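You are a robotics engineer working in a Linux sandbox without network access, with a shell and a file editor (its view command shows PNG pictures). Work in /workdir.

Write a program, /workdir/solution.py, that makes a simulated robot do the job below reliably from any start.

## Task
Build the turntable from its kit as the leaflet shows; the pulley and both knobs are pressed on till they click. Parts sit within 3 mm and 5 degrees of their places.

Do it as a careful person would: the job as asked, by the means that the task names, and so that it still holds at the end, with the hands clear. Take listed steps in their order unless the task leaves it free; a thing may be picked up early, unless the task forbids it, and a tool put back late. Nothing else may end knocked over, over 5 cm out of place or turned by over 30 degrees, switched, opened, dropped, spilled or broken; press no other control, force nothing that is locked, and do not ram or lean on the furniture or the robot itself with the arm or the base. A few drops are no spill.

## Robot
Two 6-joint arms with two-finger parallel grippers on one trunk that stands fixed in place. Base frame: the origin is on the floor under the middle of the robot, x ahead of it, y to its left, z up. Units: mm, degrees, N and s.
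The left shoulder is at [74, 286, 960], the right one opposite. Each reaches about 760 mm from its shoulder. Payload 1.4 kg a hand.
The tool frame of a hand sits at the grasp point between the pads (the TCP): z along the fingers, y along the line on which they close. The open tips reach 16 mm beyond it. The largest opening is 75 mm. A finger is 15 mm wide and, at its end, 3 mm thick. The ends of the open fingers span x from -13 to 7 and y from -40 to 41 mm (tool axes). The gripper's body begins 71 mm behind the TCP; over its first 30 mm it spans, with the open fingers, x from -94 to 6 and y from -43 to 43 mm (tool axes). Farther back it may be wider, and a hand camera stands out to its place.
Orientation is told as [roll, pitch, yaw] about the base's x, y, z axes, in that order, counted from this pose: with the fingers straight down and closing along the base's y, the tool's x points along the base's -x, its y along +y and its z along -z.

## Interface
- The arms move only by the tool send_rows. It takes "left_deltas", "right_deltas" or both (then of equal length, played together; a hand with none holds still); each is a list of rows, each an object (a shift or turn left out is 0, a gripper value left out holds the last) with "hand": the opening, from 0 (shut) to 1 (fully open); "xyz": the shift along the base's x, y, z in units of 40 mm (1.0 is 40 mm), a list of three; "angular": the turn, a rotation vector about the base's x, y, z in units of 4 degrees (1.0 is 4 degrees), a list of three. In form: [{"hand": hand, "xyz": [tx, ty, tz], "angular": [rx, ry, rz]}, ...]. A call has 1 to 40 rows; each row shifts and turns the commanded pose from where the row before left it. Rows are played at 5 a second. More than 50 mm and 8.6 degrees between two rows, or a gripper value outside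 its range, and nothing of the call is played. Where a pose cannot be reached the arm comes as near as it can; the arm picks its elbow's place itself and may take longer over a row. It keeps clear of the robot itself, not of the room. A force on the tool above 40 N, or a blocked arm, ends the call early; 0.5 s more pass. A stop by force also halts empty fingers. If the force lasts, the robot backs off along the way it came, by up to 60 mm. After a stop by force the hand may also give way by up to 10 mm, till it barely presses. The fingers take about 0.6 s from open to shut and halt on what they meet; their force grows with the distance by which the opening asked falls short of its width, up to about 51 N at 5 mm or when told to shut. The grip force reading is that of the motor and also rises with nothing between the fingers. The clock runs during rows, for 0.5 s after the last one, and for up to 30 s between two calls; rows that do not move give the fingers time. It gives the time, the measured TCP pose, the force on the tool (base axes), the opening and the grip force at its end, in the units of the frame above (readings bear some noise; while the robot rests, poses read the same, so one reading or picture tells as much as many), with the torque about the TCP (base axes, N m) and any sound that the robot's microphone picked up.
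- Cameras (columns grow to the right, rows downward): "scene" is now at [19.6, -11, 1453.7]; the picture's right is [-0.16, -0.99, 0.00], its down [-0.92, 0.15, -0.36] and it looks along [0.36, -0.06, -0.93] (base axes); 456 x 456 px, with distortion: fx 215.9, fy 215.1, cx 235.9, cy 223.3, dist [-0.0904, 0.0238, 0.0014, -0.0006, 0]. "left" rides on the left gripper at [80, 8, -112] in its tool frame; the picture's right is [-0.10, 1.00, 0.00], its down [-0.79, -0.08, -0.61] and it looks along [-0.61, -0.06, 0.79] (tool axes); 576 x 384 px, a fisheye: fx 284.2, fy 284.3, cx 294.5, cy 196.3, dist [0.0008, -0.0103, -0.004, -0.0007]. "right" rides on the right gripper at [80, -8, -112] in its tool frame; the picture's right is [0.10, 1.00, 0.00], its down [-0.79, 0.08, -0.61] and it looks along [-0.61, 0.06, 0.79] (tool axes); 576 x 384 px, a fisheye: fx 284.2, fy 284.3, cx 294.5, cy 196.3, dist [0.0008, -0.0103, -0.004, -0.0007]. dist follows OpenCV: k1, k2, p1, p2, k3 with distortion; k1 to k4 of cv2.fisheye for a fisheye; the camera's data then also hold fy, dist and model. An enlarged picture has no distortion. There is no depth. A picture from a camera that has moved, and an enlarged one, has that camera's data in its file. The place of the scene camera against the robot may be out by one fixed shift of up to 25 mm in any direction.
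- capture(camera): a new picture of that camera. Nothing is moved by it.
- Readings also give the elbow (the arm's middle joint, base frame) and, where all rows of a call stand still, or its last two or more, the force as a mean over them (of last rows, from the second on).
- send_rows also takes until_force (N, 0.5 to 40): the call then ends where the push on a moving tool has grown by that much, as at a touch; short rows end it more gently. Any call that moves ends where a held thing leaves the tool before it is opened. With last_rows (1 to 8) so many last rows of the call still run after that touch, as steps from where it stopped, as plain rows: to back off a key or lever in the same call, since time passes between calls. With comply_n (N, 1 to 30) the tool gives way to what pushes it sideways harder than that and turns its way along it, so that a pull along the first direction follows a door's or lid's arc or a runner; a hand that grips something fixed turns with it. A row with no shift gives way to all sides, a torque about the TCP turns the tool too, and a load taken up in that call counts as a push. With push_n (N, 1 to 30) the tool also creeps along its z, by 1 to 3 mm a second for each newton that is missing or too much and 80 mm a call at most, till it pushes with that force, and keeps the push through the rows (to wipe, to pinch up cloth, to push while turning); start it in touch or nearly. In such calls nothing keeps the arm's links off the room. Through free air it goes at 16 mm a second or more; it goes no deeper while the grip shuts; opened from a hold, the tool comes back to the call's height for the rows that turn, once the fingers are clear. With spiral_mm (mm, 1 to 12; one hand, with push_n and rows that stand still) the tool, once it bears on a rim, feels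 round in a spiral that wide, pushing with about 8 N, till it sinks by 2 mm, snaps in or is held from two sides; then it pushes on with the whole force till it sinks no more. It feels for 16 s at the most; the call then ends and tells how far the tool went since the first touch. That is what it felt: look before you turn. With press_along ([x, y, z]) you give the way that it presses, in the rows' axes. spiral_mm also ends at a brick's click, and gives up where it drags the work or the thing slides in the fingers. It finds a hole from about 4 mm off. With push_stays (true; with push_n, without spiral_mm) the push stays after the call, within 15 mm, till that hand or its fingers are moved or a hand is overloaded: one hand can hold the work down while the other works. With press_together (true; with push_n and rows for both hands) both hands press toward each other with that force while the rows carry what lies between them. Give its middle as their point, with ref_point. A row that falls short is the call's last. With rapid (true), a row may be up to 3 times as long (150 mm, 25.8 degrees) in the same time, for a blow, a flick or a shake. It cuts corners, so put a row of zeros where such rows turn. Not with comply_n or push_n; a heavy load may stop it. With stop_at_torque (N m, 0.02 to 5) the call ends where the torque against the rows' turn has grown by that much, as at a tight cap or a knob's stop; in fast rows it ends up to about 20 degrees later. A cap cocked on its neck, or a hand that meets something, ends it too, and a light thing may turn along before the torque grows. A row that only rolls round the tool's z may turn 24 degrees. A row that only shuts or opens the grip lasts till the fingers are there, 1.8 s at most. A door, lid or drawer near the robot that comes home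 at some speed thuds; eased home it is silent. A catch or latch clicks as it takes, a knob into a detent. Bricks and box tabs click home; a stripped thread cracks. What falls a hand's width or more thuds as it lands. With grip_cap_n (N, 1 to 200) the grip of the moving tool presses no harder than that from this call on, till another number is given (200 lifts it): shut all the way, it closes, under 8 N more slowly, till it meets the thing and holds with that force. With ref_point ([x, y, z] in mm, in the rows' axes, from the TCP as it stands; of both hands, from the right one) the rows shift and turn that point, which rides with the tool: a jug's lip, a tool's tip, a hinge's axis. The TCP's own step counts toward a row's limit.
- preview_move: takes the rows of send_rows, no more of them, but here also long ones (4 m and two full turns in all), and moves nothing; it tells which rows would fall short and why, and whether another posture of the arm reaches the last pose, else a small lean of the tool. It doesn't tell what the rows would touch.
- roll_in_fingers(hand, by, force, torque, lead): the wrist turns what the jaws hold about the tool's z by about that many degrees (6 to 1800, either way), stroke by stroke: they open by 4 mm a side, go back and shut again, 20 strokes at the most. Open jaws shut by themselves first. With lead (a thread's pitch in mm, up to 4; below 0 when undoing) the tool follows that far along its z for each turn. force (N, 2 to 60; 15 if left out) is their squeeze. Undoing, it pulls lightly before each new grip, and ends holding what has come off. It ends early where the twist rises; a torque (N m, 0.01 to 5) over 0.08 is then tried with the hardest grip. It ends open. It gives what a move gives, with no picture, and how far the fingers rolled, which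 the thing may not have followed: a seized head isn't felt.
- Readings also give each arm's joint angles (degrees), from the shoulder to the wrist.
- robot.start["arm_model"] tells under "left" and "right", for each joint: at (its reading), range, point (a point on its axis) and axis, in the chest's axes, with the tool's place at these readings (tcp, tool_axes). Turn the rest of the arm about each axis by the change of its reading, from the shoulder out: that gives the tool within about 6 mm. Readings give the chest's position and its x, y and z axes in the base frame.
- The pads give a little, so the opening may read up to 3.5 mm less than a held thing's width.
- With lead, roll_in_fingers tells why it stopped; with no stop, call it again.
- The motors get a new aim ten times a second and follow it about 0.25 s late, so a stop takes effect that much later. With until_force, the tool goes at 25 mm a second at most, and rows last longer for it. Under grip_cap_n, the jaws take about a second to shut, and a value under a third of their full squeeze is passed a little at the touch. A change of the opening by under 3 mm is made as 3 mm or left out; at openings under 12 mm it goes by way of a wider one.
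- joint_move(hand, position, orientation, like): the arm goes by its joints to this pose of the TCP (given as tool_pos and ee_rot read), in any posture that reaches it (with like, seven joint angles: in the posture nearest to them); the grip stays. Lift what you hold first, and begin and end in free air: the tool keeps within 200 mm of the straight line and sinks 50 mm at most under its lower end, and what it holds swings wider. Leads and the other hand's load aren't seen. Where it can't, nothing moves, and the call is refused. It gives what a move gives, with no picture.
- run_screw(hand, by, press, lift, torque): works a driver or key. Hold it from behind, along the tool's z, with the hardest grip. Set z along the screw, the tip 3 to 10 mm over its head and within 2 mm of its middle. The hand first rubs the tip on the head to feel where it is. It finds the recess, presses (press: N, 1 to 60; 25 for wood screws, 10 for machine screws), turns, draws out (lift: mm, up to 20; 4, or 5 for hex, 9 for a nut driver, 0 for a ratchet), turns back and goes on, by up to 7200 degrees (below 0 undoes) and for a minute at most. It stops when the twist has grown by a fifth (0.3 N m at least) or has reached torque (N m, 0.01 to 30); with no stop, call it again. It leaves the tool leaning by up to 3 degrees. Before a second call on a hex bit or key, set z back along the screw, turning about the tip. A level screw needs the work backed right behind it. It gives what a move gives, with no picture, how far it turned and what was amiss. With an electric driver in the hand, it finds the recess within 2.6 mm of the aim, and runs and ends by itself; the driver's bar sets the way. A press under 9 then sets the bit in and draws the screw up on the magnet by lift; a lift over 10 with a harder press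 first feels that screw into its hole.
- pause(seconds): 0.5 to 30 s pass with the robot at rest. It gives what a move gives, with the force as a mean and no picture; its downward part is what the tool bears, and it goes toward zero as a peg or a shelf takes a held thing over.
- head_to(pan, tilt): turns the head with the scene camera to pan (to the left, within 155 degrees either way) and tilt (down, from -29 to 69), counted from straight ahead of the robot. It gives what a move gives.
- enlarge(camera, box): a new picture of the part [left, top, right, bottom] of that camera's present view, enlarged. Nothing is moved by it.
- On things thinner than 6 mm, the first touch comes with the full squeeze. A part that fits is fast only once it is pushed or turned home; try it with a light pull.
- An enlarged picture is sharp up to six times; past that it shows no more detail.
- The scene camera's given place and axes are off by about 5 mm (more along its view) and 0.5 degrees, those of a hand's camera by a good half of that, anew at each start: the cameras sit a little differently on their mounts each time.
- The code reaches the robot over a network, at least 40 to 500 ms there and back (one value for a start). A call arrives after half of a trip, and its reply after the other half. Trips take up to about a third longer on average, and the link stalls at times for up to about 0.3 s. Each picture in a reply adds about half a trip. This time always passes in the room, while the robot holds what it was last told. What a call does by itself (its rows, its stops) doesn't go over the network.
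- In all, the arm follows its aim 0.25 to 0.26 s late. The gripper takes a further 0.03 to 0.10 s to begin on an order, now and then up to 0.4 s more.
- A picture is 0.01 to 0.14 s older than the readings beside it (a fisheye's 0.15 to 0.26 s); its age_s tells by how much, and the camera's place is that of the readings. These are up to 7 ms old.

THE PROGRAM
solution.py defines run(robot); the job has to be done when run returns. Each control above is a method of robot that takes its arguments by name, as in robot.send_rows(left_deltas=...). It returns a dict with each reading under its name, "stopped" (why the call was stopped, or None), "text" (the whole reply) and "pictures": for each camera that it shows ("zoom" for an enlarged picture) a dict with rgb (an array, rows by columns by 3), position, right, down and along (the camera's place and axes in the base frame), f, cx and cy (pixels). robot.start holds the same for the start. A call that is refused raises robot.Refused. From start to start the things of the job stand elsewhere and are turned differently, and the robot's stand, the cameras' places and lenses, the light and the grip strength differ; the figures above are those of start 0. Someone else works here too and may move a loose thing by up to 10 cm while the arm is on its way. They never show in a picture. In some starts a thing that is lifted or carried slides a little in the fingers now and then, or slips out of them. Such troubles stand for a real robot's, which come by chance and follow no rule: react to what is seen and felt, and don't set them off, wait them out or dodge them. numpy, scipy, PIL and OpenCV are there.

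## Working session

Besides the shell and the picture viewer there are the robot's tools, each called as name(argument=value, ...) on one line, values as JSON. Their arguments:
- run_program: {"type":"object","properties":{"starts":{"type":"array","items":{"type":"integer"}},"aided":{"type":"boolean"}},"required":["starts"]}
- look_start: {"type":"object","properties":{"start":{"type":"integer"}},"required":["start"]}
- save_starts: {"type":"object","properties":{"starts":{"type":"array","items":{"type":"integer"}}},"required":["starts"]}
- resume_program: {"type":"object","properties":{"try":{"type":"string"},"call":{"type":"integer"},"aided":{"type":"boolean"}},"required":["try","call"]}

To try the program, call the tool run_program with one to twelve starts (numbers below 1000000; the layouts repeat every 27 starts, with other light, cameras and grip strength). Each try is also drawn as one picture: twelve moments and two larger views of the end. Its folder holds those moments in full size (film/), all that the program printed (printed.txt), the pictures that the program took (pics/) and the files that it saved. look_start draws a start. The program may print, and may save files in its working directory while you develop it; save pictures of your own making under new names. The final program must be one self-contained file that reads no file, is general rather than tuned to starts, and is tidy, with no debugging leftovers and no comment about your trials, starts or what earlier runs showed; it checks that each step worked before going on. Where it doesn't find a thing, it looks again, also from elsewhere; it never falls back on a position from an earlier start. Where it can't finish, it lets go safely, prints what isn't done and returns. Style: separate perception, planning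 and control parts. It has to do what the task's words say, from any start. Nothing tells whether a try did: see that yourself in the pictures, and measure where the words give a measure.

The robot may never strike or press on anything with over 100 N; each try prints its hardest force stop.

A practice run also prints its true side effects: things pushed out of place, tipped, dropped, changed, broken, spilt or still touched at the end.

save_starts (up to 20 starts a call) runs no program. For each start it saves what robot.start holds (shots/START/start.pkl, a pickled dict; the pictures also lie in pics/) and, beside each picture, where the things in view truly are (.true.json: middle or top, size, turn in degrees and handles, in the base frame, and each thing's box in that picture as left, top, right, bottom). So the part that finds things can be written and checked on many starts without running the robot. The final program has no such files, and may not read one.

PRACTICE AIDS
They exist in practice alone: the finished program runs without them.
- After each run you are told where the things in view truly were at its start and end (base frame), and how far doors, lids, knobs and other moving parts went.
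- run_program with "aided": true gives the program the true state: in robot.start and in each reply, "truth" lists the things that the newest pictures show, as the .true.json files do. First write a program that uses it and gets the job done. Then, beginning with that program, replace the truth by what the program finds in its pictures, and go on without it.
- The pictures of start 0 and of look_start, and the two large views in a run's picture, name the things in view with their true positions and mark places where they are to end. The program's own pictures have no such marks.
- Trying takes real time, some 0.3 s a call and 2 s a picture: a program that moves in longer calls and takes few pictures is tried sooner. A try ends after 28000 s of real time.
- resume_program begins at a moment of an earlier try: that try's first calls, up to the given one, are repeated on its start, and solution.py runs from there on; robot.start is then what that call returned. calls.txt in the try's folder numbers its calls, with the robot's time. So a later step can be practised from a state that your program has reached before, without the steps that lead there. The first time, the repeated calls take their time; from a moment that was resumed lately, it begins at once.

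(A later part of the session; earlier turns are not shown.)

View /workdir/v/m.png

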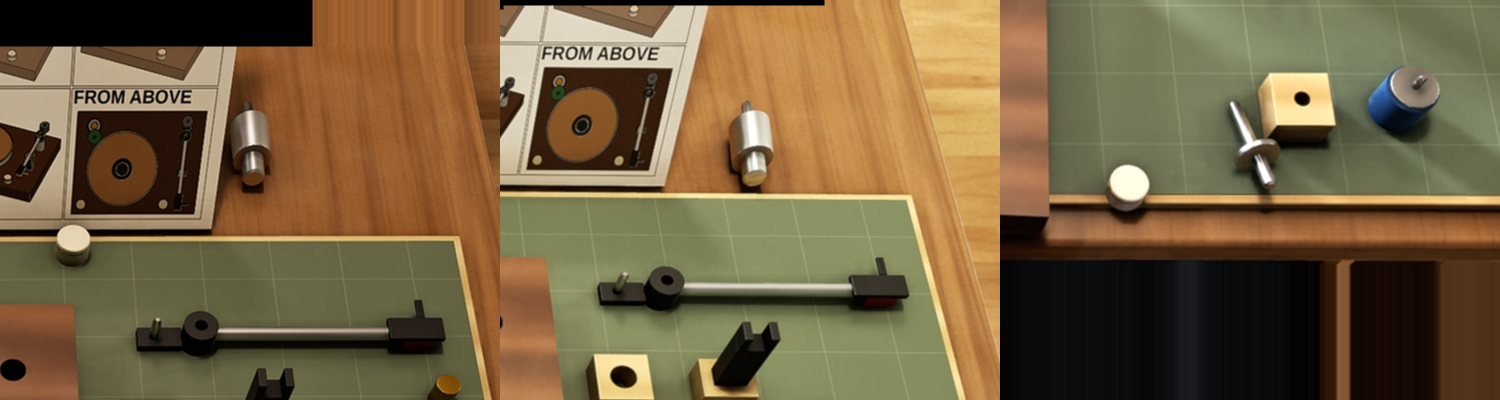

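```bash
cd /workdir && ls && wc -l src/*.py && cat src/a_geometry.py src/b_camera.py src/c_shapes.py
```

```text
bak
exp
layouts
pics
runs
shots
solution.py
src
start0
tools
v
  101 src/a_geometry.py
  140 src/b_camera.py
  188 src/c_shapes.py
  123 src/d_kit.py
  164 src/e_fit.py
  189 src/f_arm.py
  285 src/g_find.py
  220 src/h_eyes.py
  271 src/i_plan.py
   89 src/j_control.py
  150 src/k_hand.py
   82 src/l_job.py
   10 src/z_run.py
 2012 total
from collections import namedtuple
from functools import cache, cached_property
from itertools import product

import cv2
import numpy as np
from scipy.spatial import ConvexHull
from scipy.spatial.transform import Rotation

# ============================================================================
# Geometry. A pose is a 4 x 4 matrix; lengths are in mm.
# ============================================================================

X, Y, Z = np.eye(3)


def unit(v):
    v = np.asarray(v, float)
    return v / np.maximum(np.linalg.norm(v, axis=-1, keepdims=True), 1e-12)


def norm(v):
    return float(np.linalg.norm(v))


def turn(axis, degrees):
    """Rotation matrix about an axis."""
    return cv2.Rodrigues(unit(axis) * np.radians(degrees))[0]


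def turn_by(vector):
    """Rotation matrix of a rotation vector (radians)."""
    return cv2.Rodrigues(np.asarray(vector, float))[0]


def turn_vector(rotation):
    return Rotation.from_matrix(rotation).as_rotvec()


def angle_of(rotation):
    return float(np.degrees(np.arccos(np.clip((np.trace(rotation[:3, :3]) - 1) / 2, -1, 1))))


def angle_between(a, b):
    return float(np.degrees(np.arccos(np.clip(unit(a) @ unit(b), -1, 1))))


def align(a, b):
    """The least rotation that takes direction a to direction b."""
    axis = np.cross(unit(a), unit(b))
    if norm(axis) < 1e-9:
        axis = np.cross(a, X if abs(unit(a)[0]) < 0.9 else Y)
    return turn(axis, angle_between(a, b))


def pose(rotation=None, position=(0, 0, 0)):
    result = np.eye(4)
    if rotation is not None:
        result[:3, :3] = rotation
    result[:3, 3] = position
    return result


def inverse(p):
    result = np.zeros_like(p)
    result[..., :3, :3] = np.swapaxes(p[..., :3, :3], -1, -2)
    result[..., :3, 3] = -(result[..., :3, :3] @ p[..., :3, 3:])[..., 0]
    result[..., 3, 3] = 1
    return result


def apply(p, points):
    return np.asarray(points, float) @ p[:3, :3].T + p[:3, 3]


def shifted(p, shift):
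    result = p.copy()
    result[..., :3, 3] += shift
    return result


def turned_about(p, rotation, point):
    """Pose p after a rotation about a point."""
    return pose(rotation, point - rotation @ point) @ p


def between(a, b, share):
    """The pose that lies the given share of the way from a to b."""
    rotation = turn_by(turn_vector(b[:3, :3] @ a[:3, :3].T) * share) @ a[:3, :3]
    return pose(rotation, a[:3, 3] + (b[:3, 3] - a[:3, 3]) * share)


def yaw_of(p):
    return float(np.degrees(np.arctan2(p[1, 0], p[0, 0])))


def wrap(degrees, period=360):
    return (degrees + period / 2) % period - period / 2


FINGERS_DOWN = np.diag([-1.0, 1.0, -1.0])


# ============================================================================
# Perception: pictures
# ============================================================================

class View:
    """A picture with its lens, and the camera's pose as it is best known."""

    def __init__(self, picture):
        self.rgb = np.ascontiguousarray(picture["rgb"], dtype=np.uint8)
        self.height, self.width = self.rgb.shape[:2]
        self.focal = np.array([picture["f"], picture.get("fy", picture["f"])], float)
        self.centre = np.array([picture["cx"], picture["cy"]], float) - PIXEL_ORIGIN
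        self.lens = picture.get("model")
        self.dist = np.array(picture.get("dist", [0] * 5), float)
        u, _, vt = np.linalg.svd(np.array([picture[k] for k in ("right", "down", "along")]).T)
        self.told = pose(u @ vt, picture["position"])
        self.pose = self.told
        self.covered = None

    @property
    def eye(self):
        return self.pose[:3, 3]

    def pixels_of(self, local):
        """Pixels of points given in the camera's own axes."""
        x, y, z = local[..., 0], local[..., 1], local[..., 2]
        if self.lens == "fisheye":
            r = np.maximum(np.hypot(x, y), 1e-9)
            t = np.arctan2(r, z)
            s = np.minimum(t, 1.4) ** 2
            k = self.dist
            scale = t * (1 + s * (k[0] + s * (k[1] + s * (k[2] + s * k[3])))) / r
            x, y = x * scale, y * scale
        else:
            z = np.maximum(z, 1e-3)
            x, y = x / z, y / z
            if self.lens == "radial":
                k1, k2, p1, p2, k3 = self.dist
                s = x * x + y * y
                scale = 1 + s * (k1 + s * (k2 + s * k3))
                x, y = (x * scale + 2 * p1 * x * y + p2 * (s + 2 * x * x),
                        y * scale + 2 * p2 * x * y + p1 * (s + 2 * y * y))
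        return np.stack([x, y], -1) * self.focal + self.centre

    def project(self, points):
        return self.pixels_of((np.asarray(points, float) - self.eye) @ self.pose[:3, :3])

    def rays(self, pixels):
        """Directions of the lines of sight through pixels."""
        flat = (np.asarray(pixels, float) - self.centre) / self.focal
        if self.lens == "fisheye":
            r = np.maximum(np.linalg.norm(flat, axis=-1, keepdims=True), 1e-9)
            t, k = r, self.dist
            for _ in range(5):
                s = np.minimum(t, 1.4) ** 2
                t = r / (1 + s * (k[0] + s * (k[1] + s * (k[2] + s * k[3]))))
            local = np.concatenate([flat / r * np.sin(t), np.cos(t)], -1)
        else:
            if self.lens == "radial":
                flat = cv2.undistortPoints(flat.reshape(-1, 1, 2), np.eye(3), self.dist).reshape(flat.shape)
            local = unit(np.concatenate([flat, np.ones_like(flat[..., :1])], -1))
        return local @ self.pose[:3, :3].T

    def on_plane(self, pixels, height):
        rays = self.rays(pixels)
        return self.eye + rays * (height - self.eye[2]) / np.minimum(rays[..., 2:], -1e-3)

    def holds(self, pixels, border=2):
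        return ((pixels[..., 0] >= border) & (pixels[..., 0] <= self.width - 1 - border)
                & (pixels[..., 1] >= border) & (pixels[..., 1] <= self.height - 1 - border))

    @cached_property
    def tone(self):
        """Logarithmic colours: contrasts in them are the same in light and in shade."""
        return np.log(cv2.GaussianBlur(self.rgb.astype(np.float32), (0, 0), 0.8) + 16)

    @cached_property
    def steps(self):
        """The structure tensor of the colours, in units of the faintest edge that counts."""
        dx, dy = (cv2.Scharr(self.tone, -1, a, 1 - a, scale=1 / 32) for a in (1, 0))
        dx, dy = (cv2.transform(d, OPPONENT_COLOURS) for d in (dx, dy))
        tensor = np.dstack([cv2.transform(a * b, np.ones((1, 3))) for a, b in ((dx, dx), (dx, dy), (dy, dy))])
        grain = np.median(tensor[::4, ::4, 0] + tensor[::4, ::4, 2])
        return tensor / np.float32(0.02 ** 2 + 4 * min(grain, 0.015 ** 2))

    @cached_property
    def ridges(self):
        """How the brightness bends, in units of the faintest thin line that counts."""
        grey = self.tone.mean(2)
        return np.dstack([cv2.Sobel(grey, -1, a, 2 - a, scale=-0.25 / 0.012) for a in (2, 1, 0)])

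    def edge_strength(self, pixels, normals, thin=False):
        """How strong an edge across the given normal is at each pixel; 1 is barely one."""
        values = sample(self.ridges if thin else self.steps, pixels)
        nx, ny = normals[..., 0].astype(np.float32), normals[..., 1].astype(np.float32)
        across = values[..., 0] * (nx * nx) + values[..., 1] * (2 * nx * ny) + values[..., 2] * (ny * ny)
        along = np.abs(values[..., 0] + values[..., 2] - across)
        if thin:
            return np.maximum(across - 2 * along, 0) ** 2
        return np.maximum(across - 5 * along, 0)


PIXEL_ORIGIN = 0.5
OPPONENT_COLOURS = np.array([[1 / 3, 1 / 3, 1 / 3], [0.8, -0.8, 0], [0.25, 0.25, -0.5]], np.float32)


def sample(image, pixels):
    """Values of an image at an array of places between pixels."""
    flat = np.asarray(pixels, np.float32).reshape(-1, 2)
    count = len(flat)
    flat = np.concatenate([flat, np.zeros((-count % 1024, 2), np.float32)]).reshape(-1, 1024, 2)
    if not count:
        return np.zeros(pixels.shape[:-1] + image.shape[2:], image.dtype)
    values = cv2.remap(image, flat, None, cv2.INTER_LINEAR, borderMode=cv2.BORDER_REPLICATE)
    return values.reshape((-1,) + image.shape[2:])[:count].reshape(pixels.shape[:-1] + image.shape[2:])


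def stitch(tiles):
    """One view from enlarged pictures that were taken from the same place."""
    focal = min(tile.focal[0] for tile in tiles)
    low = np.min([-t.centre / t.focal for t in tiles], 0)
    high = np.max([((t.width - 1, t.height - 1) - t.centre) / t.focal for t in tiles], 0)
    size = tuple(int(n) for n in (high - low) * focal)
    total = np.zeros(size[::-1] + (3,), np.float32)
    weights = np.zeros(size[::-1], np.float32)
    for tile in tiles:
        scale = focal / tile.focal[0]
        shift = -low * focal - tile.centre * scale
        matrix = np.array([[scale, 0, shift[0]], [0, scale, shift[1]]])
        ramps = [np.clip(np.minimum(np.arange(n), np.arange(n)[::-1]), 0.01, 8) for n in (tile.height, tile.width)]
        weight = cv2.warpAffine(np.outer(*ramps).astype(np.float32), matrix, size)
        total += weight[..., None] * cv2.warpAffine(tile.rgb, matrix, size, flags=cv2.INTER_CUBIC,
                                                    borderMode=cv2.BORDER_REPLICATE)
        weights += weight
    right, down, along, position = tiles[0].told[:3].T
    cx, cy = -low * focal + PIXEL_ORIGIN
    return View({"rgb": np.round(total / np.maximum(weights, 1e-6)[..., None]), "f": focal, "cx": cx, "cy": cy,
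                 "right": right, "down": down, "along": along, "position": position})


# ============================================================================
# Shapes: things are built of rods and blocks
# ============================================================================

class Solid:
    """A block, or a rod along its frame's z, with the holes that are cut into it."""

    def __init__(self, frame, half, material, radii=None, holes=(), rims=(True, True)):
        self.frame, self.half, self.material = frame, np.array(half, float), material
        self.radii, self.holes, self.rims = radii, holes, rims
        self._fixed = {}

    def local(self, points):
        return (points - self.frame[:3, 3]) @ self.frame[:3, :3]

    def crossing(self, eye, rays, grow=0.0):
        """Where rays from the eye enter and leave the solid; they miss it if they leave first."""
        origin, rays, half = self.local(eye), rays @ self.frame[:3, :3], self.half + grow
        steps = np.where(np.abs(rays) < 1e-9, 1e-9, rays)
        a, b = (-half - origin) / steps, (half - origin) / steps
        enter, leave = np.minimum(a, b), np.maximum(a, b)
        if self.radii is None:
            return enter.max(-1), leave.min(-1)
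        square = np.maximum(rays[:, 0] ** 2 + rays[:, 1] ** 2, 1e-12)
        middle = -(rays[:, :2] @ origin[:2]) / square
        spread = middle ** 2 - (origin[:2] @ origin[:2] - half[0] ** 2) / square
        spread = np.where(spread > 0, np.sqrt(np.abs(spread)), -1.0)
        return np.maximum(enter[:, 2], middle - spread), np.minimum(leave[:, 2], middle + spread)

    def first_hit(self, eye, rays, grow=0.0):
        """How far along each ray the solid is met, and whether that is inside one of its holes."""
        enter, leave = self.crossing(eye, rays, grow)
        in_hole = np.zeros(len(rays), bool)
        for hole in self.holes:
            a, b = hole.crossing(eye, rays, -grow if grow < 0 else 0.0)
            through = (a <= enter + 3 * abs(grow) + 1e-6) & (enter < b) & (a < b)
            enter = np.where(through, b, enter)
            in_hole |= through
        return np.where((enter < leave - 1e-6) & (enter > 0), enter, np.inf), in_hole

    def distance(self, points):
        """Signed distance of points from the solid."""
        p = np.abs(self.local(points))
        if self.radii is None:
            out = p - self.half
        else:
            out = np.stack([np.hypot(p[..., 0], p[..., 1]) - max(self.radii), p[..., 2] - self.half[2]], -1)
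        result = np.sqrt((np.maximum(out, 0) ** 2).sum(-1)) + np.minimum(out.max(-1), 0)
        for hole in self.holes:
            if hole.radii is not None and hole.radii[0] > 30:
                result = np.maximum(result, hole.radii[0] - np.hypot(p[..., 0], p[..., 1]))
        return result

    def edges(self, eye, spacing, is_hole=False):
        """Runs of points with their tangents: the solid's creases, and its outline from the eye."""
        if spacing not in self._fixed:
            self._fixed[spacing] = [self._placed(run) for run in self._creases(spacing)]
        runs = list(self._fixed[spacing])
        if self.radii is not None and not is_hole:
            runs += [self._placed(run) for run in self._outline(self.local(eye), spacing)]
        for hole in self.holes:
            runs += hole.edges(eye, spacing, True)
        return runs

    def _placed(self, run):
        return apply(self.frame, run[0]), run[1] @ self.frame[:3, :3].T

    def _creases(self, spacing):
        a, b, c = self.half
        ends = [k for k in (0, 1) if self.rims[k]]
        if self.radii is not None:
            return [circle_run(self.radii[k], (-c, c)[k], spacing) for k in ends]
        corners = [(-a, -b), (a, -b), (a, b), (-a, b)]
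        runs = [line_run(corners[i - 1] + ((-c, c)[k],), corners[i] + ((-c, c)[k],), spacing)
                for k in ends for i in range(4)]
        if self.material:
            runs += [line_run(corner + (-c,), corner + (c,), spacing) for corner in corners]
        return runs

    def _outline(self, eye, spacing):
        (low, high), c = self.radii, self.half[2]
        level = low + (high - low) * (eye[2] + c) / (2 * c)
        reach = np.hypot(eye[0], eye[1])
        if abs(level) >= reach:
            return []
        runs = []
        for side in (-1, 1):
            angle = np.arctan2(eye[1], eye[0]) + side * np.arccos(level / reach)
            out = np.array([np.cos(angle), np.sin(angle), 0])
            runs.append(line_run(out * low - c * Z, out * high + c * Z, spacing))
        return runs


def line_run(a, b, spacing):
    a, b = np.array(a, float), np.array(b, float)
    count = max(1, int(round(norm(b - a) / spacing)))
    return a + np.outer((np.arange(count) + 0.5) / count, b - a), np.tile(unit(b - a), (count, 1))


def circle_run(radius, height, spacing):
    angles = np.linspace(0, 2 * np.pi, max(10, int(2 * np.pi * radius / spacing)), endpoint=False)
    c, s = np.cos(angles), np.sin(angles)
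    return np.stack([radius * c, radius * s, 0 * c + height], 1), np.stack([-s, c, 0 * c], 1)


def rod(width, low, high, material, top=None, at=(0, 0), holes=(), rims=(True, True), frame=np.eye(4)):
    """An upright rod; with top, a cone that ends with that width."""
    radii = (width / 2, (width if top is None else top) / 2)
    half = (min(radii), min(radii), (high - low) / 2)
    return Solid(frame @ pose(None, (*at, (low + high) / 2)), half, material, radii, holes, rims)


def block(size, low, high, material, at=(0, 0), holes=(), rims=(True, True), frame=np.eye(4)):
    half = (size[0] / 2, size[1] / 2, (high - low) / 2)
    return Solid(frame @ pose(None, (*at, (low + high) / 2)), half, material, None, holes, rims)


def bore(width, low, high, at=(0, 0), rims=(True, True)):
    return rod(width, low, high, None, at=at, rims=rims)


TOP, BOTTOM, NEITHER = (False, True), (True, False), (False, False)


class Shape:
    """Solids, and the borders and thin bright lines that are printed on them."""

    def __init__(self, solids, borders=(), lines=()):
        self.solids, self.borders, self.lines = solids, borders, lines
        self.skin = np.concatenate([apply(s.frame, self.rim_points(s)) for s in solids])
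        self.core = np.concatenate([apply(s.frame, np.multiply(self.rim_points(s), share))
                                    for s in solids for share in (0.1, 0.7)])
        self.middle = (self.skin.min(0) + self.skin.max(0)) / 2
        self.radius = float(np.linalg.norm(self.skin - self.middle, axis=1).max())

    @cached_property
    def hull(self):
        """Points all over the shape, so close together that no pin passes between them."""
        points = np.concatenate([run[0] for solid in self.solids for run in solid.edges(900 * (X + Z), 8)])
        if self.radius > 60:
            points = np.vstack([points, lattice(self.skin.min(0)[:2], self.skin.max(0)[:2], 14).reshape(-1, 3)])
        points = points[self.distance(points) < 3]
        return points[np.unique(np.rint(points / 5), axis=0, return_index=True)[1]]

    @staticmethod
    def rim_points(solid):
        a, b, c = solid.half
        if solid.radii is None:
            return [(x, y, z) for x in (-a, a) for y in (-b, b) for z in (-c, c)]
        return np.concatenate([circle_run(r, z, np.pi * r / 8.01)[0] for r, z in zip(solid.radii, (-c, c))])

    def distance(self, points):
        return np.min([solid.distance(points) for solid in self.solids], 0)

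    def hides(self, eye, points, grow=-0.06):
        reach = np.linalg.norm(points - eye, axis=1)
        rays = (points - eye) / reach[:, None]
        along = rays @ (self.middle - eye)
        near = np.flatnonzero(norm(self.middle - eye) ** 2 - along ** 2 < (self.radius + 2) ** 2)
        hidden = np.zeros(len(points), bool)
        for solid in self.solids if len(near) else ():
            hidden[near] |= solid.first_hit(eye, rays[near], grow)[0] < reach[near]
        return hidden

    def edges(self, eye, spacing):
        """Points and tangents of the edges that show from the eye, and which of them are thin lines."""
        runs = [run for solid in self.solids for run in solid.edges(eye, spacing)]
        runs += [line_run(a, b, spacing) for a, b in self.borders]
        steps = sum(len(run[0]) for run in runs)
        runs += [line_run(a, b, 2 * spacing) for a, b in self.lines]
        points, tangents = (np.concatenate(column) for column in zip(*runs))
        shown = ~self.hides(eye, points)
        self.run_ids = np.concatenate([np.full(len(run[0]), k) for k, run in enumerate(runs)])[shown]  # DEV
        return points[shown], tangents[shown], (np.arange(len(points)) >= steps)[shown]

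    def faces(self, eye, count):
        """About that many points of the surface that shows from the eye, and their materials."""
        rng = np.random.default_rng(0)
        sizes = np.array([np.prod(np.sort(solid.half)[1:]) for solid in self.solids])
        aims = [apply(solid.frame, rng.uniform(-1, 1, (int(n), 3)) * solid.half)
                for solid, n in zip(self.solids, np.ceil(3 * count * sizes / sizes.sum()))]
        rays = unit(rng.permutation(np.concatenate(aims)) - eye)
        reach, in_hole = (np.array(column) for column in zip(*[s.first_hit(eye, rays, -0.7) for s in self.solids]))
        first = reach.argmin(0)
        keep = np.flatnonzero(np.isfinite(reach.min(0)) & ~in_hole[first, np.arange(len(rays))])[:count]
        return eye + rays[keep] * reach.min(0)[keep, None], [self.solids[k].material for k in first[keep]]
```

```bash
cd /workdir && cat src/d_kit.py src/e_fit.py
```

```text
# ============================================================================
# The kit. The world frame lies in the middle of the kit board's top, with x
# away from the robot. A part's frame lies at its foot, with z along its axis.
# ============================================================================

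BOARD_HALF = np.array([190.0, 440.0])
TABLE_Z = -9.0
DECK_SIZE = (300, 230)
DECK_Z = 40.0       # the top of the plinth
SOCKET_Z = 22.0     # the floor of its holes

CENTRE_HOLE, MOTOR_HOLE, PILLAR_HOLE, REST_HOLE = (-35, -12), (-110, 85), (108, 62), (108, -20)
TONE_SHAFT, VOLUME_SHAFT, IDLER_POST = (-128, -92), (72, -92), (-107, 60)
PILLAR_HOLDER, REST_HOLDER, SPINDLE_HOLDER = (15, -200), (15, -270), (-130, -270)
TAIL_PIN = (0, 31)


def pin(width, low, high, chamfer, tip, at=(0, 0)):
    return [rod(width, low, high - chamfer, "steel", at=at, rims=BOTTOM),
            rod(width, high - chamfer, high, "steel", top=tip, at=at, rims=TOP)]


def peg(width, high, material):
    return [rod(width - 3, 0, 1.5, material, top=width, rims=BOTTOM), rod(width, 1.5, high, material, rims=TOP)]


def cap(width, seam, high, socket, material):
    """A press-on cap: a sleeve with a socket, and a lid."""
    return [rod(width, 0, seam, material, holes=[bore(socket, 0, seam - 1, rims=BOTTOM)]),
            rod(width, seam, high - 0.4, material, rims=TOP)]


def make_board():
    x, y = BOARD_HALF - 6
    corners = [(-x, -y, 0), (x, -y, 0), (x, y, 0), (-x, y, 0)]
    grid = [((-x, k, 0), (x, k, 0)) for k in range(-400, 401, 50)]
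    grid += [((k, -y, 0), (k, y, 0)) for k in range(-150, 151, 50)]
    return Shape([block(2 * BOARD_HALF, TABLE_Z, -1, "pine", rims=TOP)],
                 [(corners[k - 1], corners[k]) for k in range(4)], grid)


def make_plinth():
    holes = [bore(width, SOCKET_Z, DECK_Z, at, TOP)
             for width, at in ((23, CENTRE_HOLE), (33, MOTOR_HOLE), (17, PILLAR_HOLE))]
    holes.append(block((17, 11.2), SOCKET_Z, DECK_Z, None, REST_HOLE, rims=TOP))
    solids = [block(DECK_SIZE, 10, DECK_Z, "wood", holes=holes, rims=TOP)]
    for at in (TONE_SHAFT, VOLUME_SHAFT):
        solids += [rod(14, DECK_Z, 41.7, "steel", at=at), *pin(5.9, 41.7, 52, 2.1, 3.6, at)]
    return Shape(solids + [rod(11.9, DECK_Z, 58, "brass", at=IDLER_POST), *pin(6, 58, 76.2, 3, 3, IDLER_POST)])


BOARD = make_board()
PLINTH = make_plinth()
HOLDERS = Shape([
    block((36, 36), 0, 18, "pine", PILLAR_HOLDER, [bore(17.8, 0, 18, PILLAR_HOLDER, TOP)]),
    block((30, 36), 0, 18, "pine", REST_HOLDER, [block((11.8, 17.8), 0, 18, None, REST_HOLDER, rims=TOP)]),
    block((36, 36), 0, 24, "pine", SPINDLE_HOLDER, [bore(9.6, 0, 24, SPINDLE_HOLDER, TOP)])])

SHAPES = {
    "bearing": Shape([*peg(22, 18, "brass"), rod(32, 18, 30, "brass", holes=[bore(8.5, 18, 30, rims=TOP)])]),
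    "motor": Shape([*peg(32, 30, "blue"), rod(28.7, 30, 33.6, "steel"), *pin(5, 33.6, 46, 1.5, 3.2)]),
    "spindle": Shape([rod(7.9, 0, 21.2, "steel"), rod(27.9, 21.2, 25, "steel"), *pin(6.9, 25, 68, 3.4, 3.5)]),
    "pulley": Shape(cap(16, 13.9, 17, 5.7, "brass")),
    "knob": Shape(cap(24, 12.2, 15.8, 6.7, "cream")),
    "idler": Shape([rod(32, 0, 11, "green", holes=[bore(6.8, 0, 11)])]),
    "platter": Shape([rod(170, 0, 14, "steel", holes=[bore(151.4, 0, 14)]),
                      rod(30, 0, 14, "steel", holes=[bore(7.8, 0, 14)]),
                      *[block((66, 12), 0, 13.4, "steel", (44, 0), frame=pose(turn(Z, 90 * k))) for k in range(4)]]),
    "mat": Shape([rod(164, 0, 3, "cork", holes=[bore(8, 0, 3, rims=BOTTOM)]),
                  rod(38, 3, 15, "red", holes=[bore(8, 3, 15, rims=TOP)])]),
    "rest": Shape([block((16, 10), 0, 18, "black"), block((22, 14), 18, 56, "black"),
                   *[block((5, 14), 56, 68, "black", (x, 0), rims=TOP) for x in (-8.5, 8.5)]]),
    "pillar": Shape([*peg(16, 18, "steel"), rod(28, 18, 52, "steel"), *pin(8, 52, 74, 3, 4.1)]),
    "tone arm": Shape([rod(24, 0, 18, "black", holes=[bore(8.7, 0, 18)]),
                       rod(9, -130, -11.5, "steel", frame=pose(turn(X, -90), (0, 0, 8.8))),
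                       block((16, 30), 0, 6.5, "black", (0, 26)), *pin(6, 6.5, 24.3, 3, 3, TAIL_PIN),
                       block((17.5, 38), 10.5, 14.5, "black", (0, -149)),
                       block((13.5, 22), 0, 10.5, "red", (0, -153)),
                       block((15.5, 5), 12.5, 14.5, "black", (16.5, -154))]),
    "weight": Shape([rod(48, 0, 8, "black", holes=[bore(8, 0, 8, rims=BOTTOM)]), rod(29.8, 8, 25.4, "black")]),
    "ring": Shape([rod(26, 0, 14, "grey", holes=[bore(6.8, 0, 14)])]),
}

# A seat: where on its host a part goes, the heights of the part's foot when it is home and when it first
# touches, and whether it clicks.
Seat = namedtuple("Seat", "label kind host at home entry clicks", defaults=[False])
BUILD_ORDER = [
    Seat("bearing", "bearing", "plinth", CENTRE_HOLE, 22, 40),
    Seat("motor", "motor", "plinth", MOTOR_HOLE, 22, 40),
    Seat("spindle", "spindle", "bearing", (0, 0), 30.8, 52),
    Seat("pulley", "pulley", "motor", (0, 0), 55.8, 68, True),
    Seat("tone knob", "knob", "plinth", TONE_SHAFT, 41.7, 52, True),
    Seat("volume knob", "knob", "plinth", VOLUME_SHAFT, 41.7, 52, True),
    Seat("idler", "idler", "plinth", IDLER_POST, 58, 76),
    Seat("platter", "platter", "spindle", (0, 0), 56, 99),
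    Seat("mat", "mat", "spindle", (0, 0), 70, 99),
    Seat("rest", "rest", "plinth", REST_HOLE, 22, 40),
    Seat("pillar", "pillar", "plinth", PILLAR_HOLE, 22, 40),
    Seat("tone arm", "tone arm", "pillar", (0, 0), 74, 96),
    Seat("weight", "weight", "spindle", (0, 0), 85, 99),
    Seat("ring", "ring", "tone arm", TAIL_PIN, 80.5, 98.3),
]

LEAFLET_LEAN = pose(turn(Y, 25))
LEAFLET = Shape([block((4, 424), 0, 300, "paper", (2, 0), frame=LEAFLET_LEAN)])

# Brightness, red less green, and green less blue, in logarithms against the board's green.
COLOURS = {
    "black": ((-2.4, -0.5), (0.02, 0.18), (-0.32, -0.1)),
    "blue": ((-2.0, 0.2), (-0.6, -0.03), (-0.8, -0.32)),
    "brass": ((-1.6, 0.9), (0.08, 0.8), (0.42, 1.2)),
    "cork": ((-0.5, 0.7), (0.18, 0.42), (0.08, 0.33)),
    "cream": ((0.05, 1.2), (0.03, 0.17), (-0.26, -0.02)),
    "green": ((-1.8, 0.6), (-0.7, -0.22), (0.05, 0.45)),
    "grey": ((-1.8, 1.0), (0.02, 0.14), (-0.32, -0.12)),
    "red": ((-2.0, 0.6), (0.5, 1.8), (-0.35, 0.1)),
    "steel": ((-1.0, 1.2), (0.0, 0.14), (-0.33, -0.12)),
    "wood": ((-0.6, 0.5), (0.2, 0.45), (-0.14, 0.1)),
    "gleaming brass": ((0.45, 1.4), (0.03, 0.25), (-0.05, 0.6)),
}
MIRRORING = ("steel", "grey", "brass")


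# ============================================================================
# Perception: fitting shapes to the edges in pictures
# ============================================================================

class Thing:
    """A shape at a pose."""

    def __init__(self, shape, where, name=None):
        self.shape, self.pose, self.name = shape, where, name

    @property
    def middle(self):
        return apply(self.pose, self.shape.middle)

    def moved(self, motion):
        return Thing(self.shape, motion @ self.pose, self.name)

    def hides(self, eye, points, grow):
        back = inverse(self.pose)
        return self.shape.hides(apply(back, eye), apply(back, points), grow)

    def distance(self, points):
        return self.shape.distance(apply(inverse(self.pose), points))


class Outline:
    """The edges of some things that show in a view, as points with their normals in the picture."""

    def __init__(self, view, things, others=(), step=5.0):
        columns = []
        for index, thing in enumerate(things):
            eye = apply(inverse(thing.pose), view.eye)
            spacing = step * max(norm(eye - thing.shape.middle), 100) / view.focal[0]
            spacing = 2 ** (round(2 * np.log2(max(spacing, thing.shape.radius / 130))) / 2)
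            points, tangents, thin = thing.shape.edges(eye, spacing)
            points, tangents = apply(thing.pose, points), tangents @ thing.pose[:3, :3].T
            keep = np.flatnonzero(view.holds(view.project(points), 3)
                                  & (unit(points - view.eye) @ view.pose[:3, 2] > 0.53))
            for other in [*things, *others]:
                if other is not thing and len(keep):
                    keep = keep[~other.hides(view.eye, points[keep], -0.3)]
            if view.covered is not None and len(keep):
                keep = keep[~view.covered(view, points[keep])]
            columns.append((points[keep], tangents[keep], thin[keep], np.full(len(keep), index)))
            columns[-1] += (thing.shape.run_ids[keep],)  # DEV
        self.run_ids = np.concatenate([c[4] for c in columns]); columns = [c[:4] for c in columns]  # DEV
        self.view = view
        self.points, tangents, self.thin, self.owners = (np.concatenate(column) for column in zip(*columns))
        self.pixels = view.project(self.points)
        self.normals = unit(view.project(self.points + 0.05 * tangents) - self.pixels)[:, ::-1] * (1, -1)

    def slopes(self, pivot):
        """How far each edge moves across itself for a shift (mm) and a turn (degrees) about the pivot."""
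        shift = np.stack([((self.view.project(self.points + 0.01 * axis) - self.pixels) * self.normals).sum(1)
                          for axis in (X, Y, Z)], 1) / 0.01
        return np.hstack([shift, np.radians(np.cross(self.points - pivot, shift))])

    def matches(self, reach, count):
        """The strongest edges of the picture across each point: their offsets and how sure they are."""
        offsets = np.arange(-reach - 1, reach + 2)
        pixels = self.pixels[:, None] + offsets[None, :, None] * self.normals[:, None]
        power = self.view.edge_strength(pixels, self.normals[:, None])
        if self.thin.any():
            power[self.thin] = self.view.edge_strength(pixels[self.thin], self.normals[self.thin, None], True)
        level = np.sqrt(power * self.view.holds(pixels, 1))
        before, here, after = level[:, :-2], level[:, 1:-1], level[:, 2:]
        peaks = np.where((here > before) & (here >= after), here, 0)
        places = offsets[1:-1] + 0.5 * (after - before) / np.maximum(2 * here - before - after, 1e-6)
        best = np.argsort(-peaks, axis=1)[:, :count]
        peaks, places = np.take_along_axis(peaks, best, 1), np.take_along_axis(places, best, 1)
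        return np.where(peaks > 0, places, 0), peaks ** 2 / (peaks ** 2 + 1)

    def support(self, slack=1.0):
        """For each point, how well the picture bears its edge out, from 0 to 1."""
        places, trust = self.matches(int(2 * slack + 1), 2)
        return (trust * np.exp(-0.5 * (places / slack) ** 2)).max(1, initial=0)


def twist(values, pivot):
    """The motion for a shift (mm) and a turn (degrees) about a pivot."""
    return shifted(turned_about(np.eye(4), turn_by(np.radians(values[3:])), pivot), values[:3])


def spread(shift, tilt, lift=None, spin=None, axes=np.eye(3)):
    """How far a pose may be off (mm, degrees); lift and spin are along and about the third of the axes."""
    sizes = [shift, shift, shift if lift is None else lift, tilt, tilt, tilt if spin is None else spin]
    return np.kron(np.eye(2), axes) * sizes


class Fit:
    """The rigid motion of some things that makes their edges meet those of the views best."""

    def __init__(self, views, things, doubt, others=(), pivot=None, tries=1500, step=5.0, slack=1.0):
        self.pivot = things[0].middle if pivot is None else pivot
        self.motion, self.score, self.count, self.error = np.eye(4), 0.0, 0, doubt @ doubt.T
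        state = np.zeros(doubt.shape[1])
        for stage in range(0 if tries else 1, 4):
            self.outlines = [Outline(view, [t.moved(self.motion) for t in things], others, step) for view in views]
            self.count = sum(len(o.points) for o in self.outlines)
            if self.count < 8:
                return
            if stage == 3:
                break
            slopes = [o.slopes(apply(self.motion, self.pivot)) @ doubt for o in self.outlines]
            sways = [np.linalg.norm(s, axis=1) for s in slopes]
            if stage == 0:
                found = [o.matches(int(np.clip(2.5 * np.median(s) if len(s) else 0, 5, 70)), 7)
                         for o, s in zip(self.outlines, sways)]
            else:
                found = [o.matches(7 if stage == 1 else 3, 3) for o in self.outlines]
            slopes, sways = np.vstack(slopes), np.concatenate(sways)
            places, trust = (np.vstack(column) for column in zip(*found))
            places = places + (slopes @ state)[:, None]
            if stage == 0:
                state = self._search(slopes, places, trust, np.maximum(0.16 * sways, 1.2), tries)
            else:
                widths = (2.4, 1.7, 1.2, 1.2) if stage == 1 else (1.2, 0.9, 0.8, 0.8)
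                state, firmness = self._settle(state, slopes, places, trust, np.outer(widths, np.ones(len(sways))))
                self.error = doubt @ np.linalg.inv(firmness) @ doubt.T
            self.motion = twist(doubt @ state, self.pivot)
        self.surprise = norm(state)
        self.score = float(np.concatenate([o.support(slack) for o in self.outlines]).mean())

    def _search(self, slopes, places, trust, width, tries):
        """Try many motions on a part of the edges, and settle the most promising of them."""
        some = np.arange(len(slopes))[::max(1, len(slopes) // 300)]
        states = np.random.default_rng(0).normal(size=(tries, slopes.shape[1])) * np.linspace(0, 1.7, tries)[:, None] ** 0.5
        grid = np.arange(-72, 73, dtype=np.float32)
        gaps = (grid - places[some, :, None].astype(np.float32)) / width[some, None, None].astype(np.float32)
        table = (trust[some, :, None] / (1 + gaps * gaps)).max(1)
        cells = np.clip(np.rint(states @ slopes[some].T) + 72, 0, 144).astype(int)
        merits = table[np.arange(len(some)), cells].mean(1)
        widths = [np.maximum(width * share, 1.0) for share in (1.3, 1, 1, 0.7, 0.5, 0.35, 0.25, 0.17, 0.1)]
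        best, best_merit = None, -np.inf
        for _ in range(5):
            first = states[np.argmax(merits)]
            merits[np.median(np.abs((states - first) @ slopes[some[::6]].T) / width[some[::6]], axis=1) < 1] = -1
            state = self._settle(first, slopes[some], places[some], trust[some], [w[some] for w in widths])[0]
            gaps = (places - (slopes @ state)[:, None]) / np.maximum(0.25 * width, 1.0)[:, None]
            merit = (trust * np.exp(-0.5 * gaps ** 2)).max(1).mean() - 0.002 * state @ state
            if merit > best_merit:
                best, best_merit = state, merit
        return best

    @staticmethod
    def _settle(state, slopes, places, trust, widths):
        """Least squares with soft matches that are narrowed step by step."""
        for width in widths:
            gaps = places - (slopes @ state)[:, None]
            shares = trust * np.exp(-0.5 * (gaps / width[:, None]) ** 2)
            shares = shares / ((shares.sum(1) + 0.25) * (0.7 * width) ** 2)[:, None]
            firmness = slopes.T @ (slopes * shares.sum(1)[:, None]) + np.eye(len(state))
            state = state + np.linalg.solve(firmness, slopes.T @ (shares * gaps).sum(1) - state)
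        return state, firmness


def locate_camera(views, things, doubt, pivot, others=(), **options):
    """Correct the pose of views from one camera by things whose places are known."""
    fit = Fit(views, things, doubt, others, pivot, **options)
    for view in views:
        view.pose = inverse(fit.motion) @ view.pose
    return fit
```

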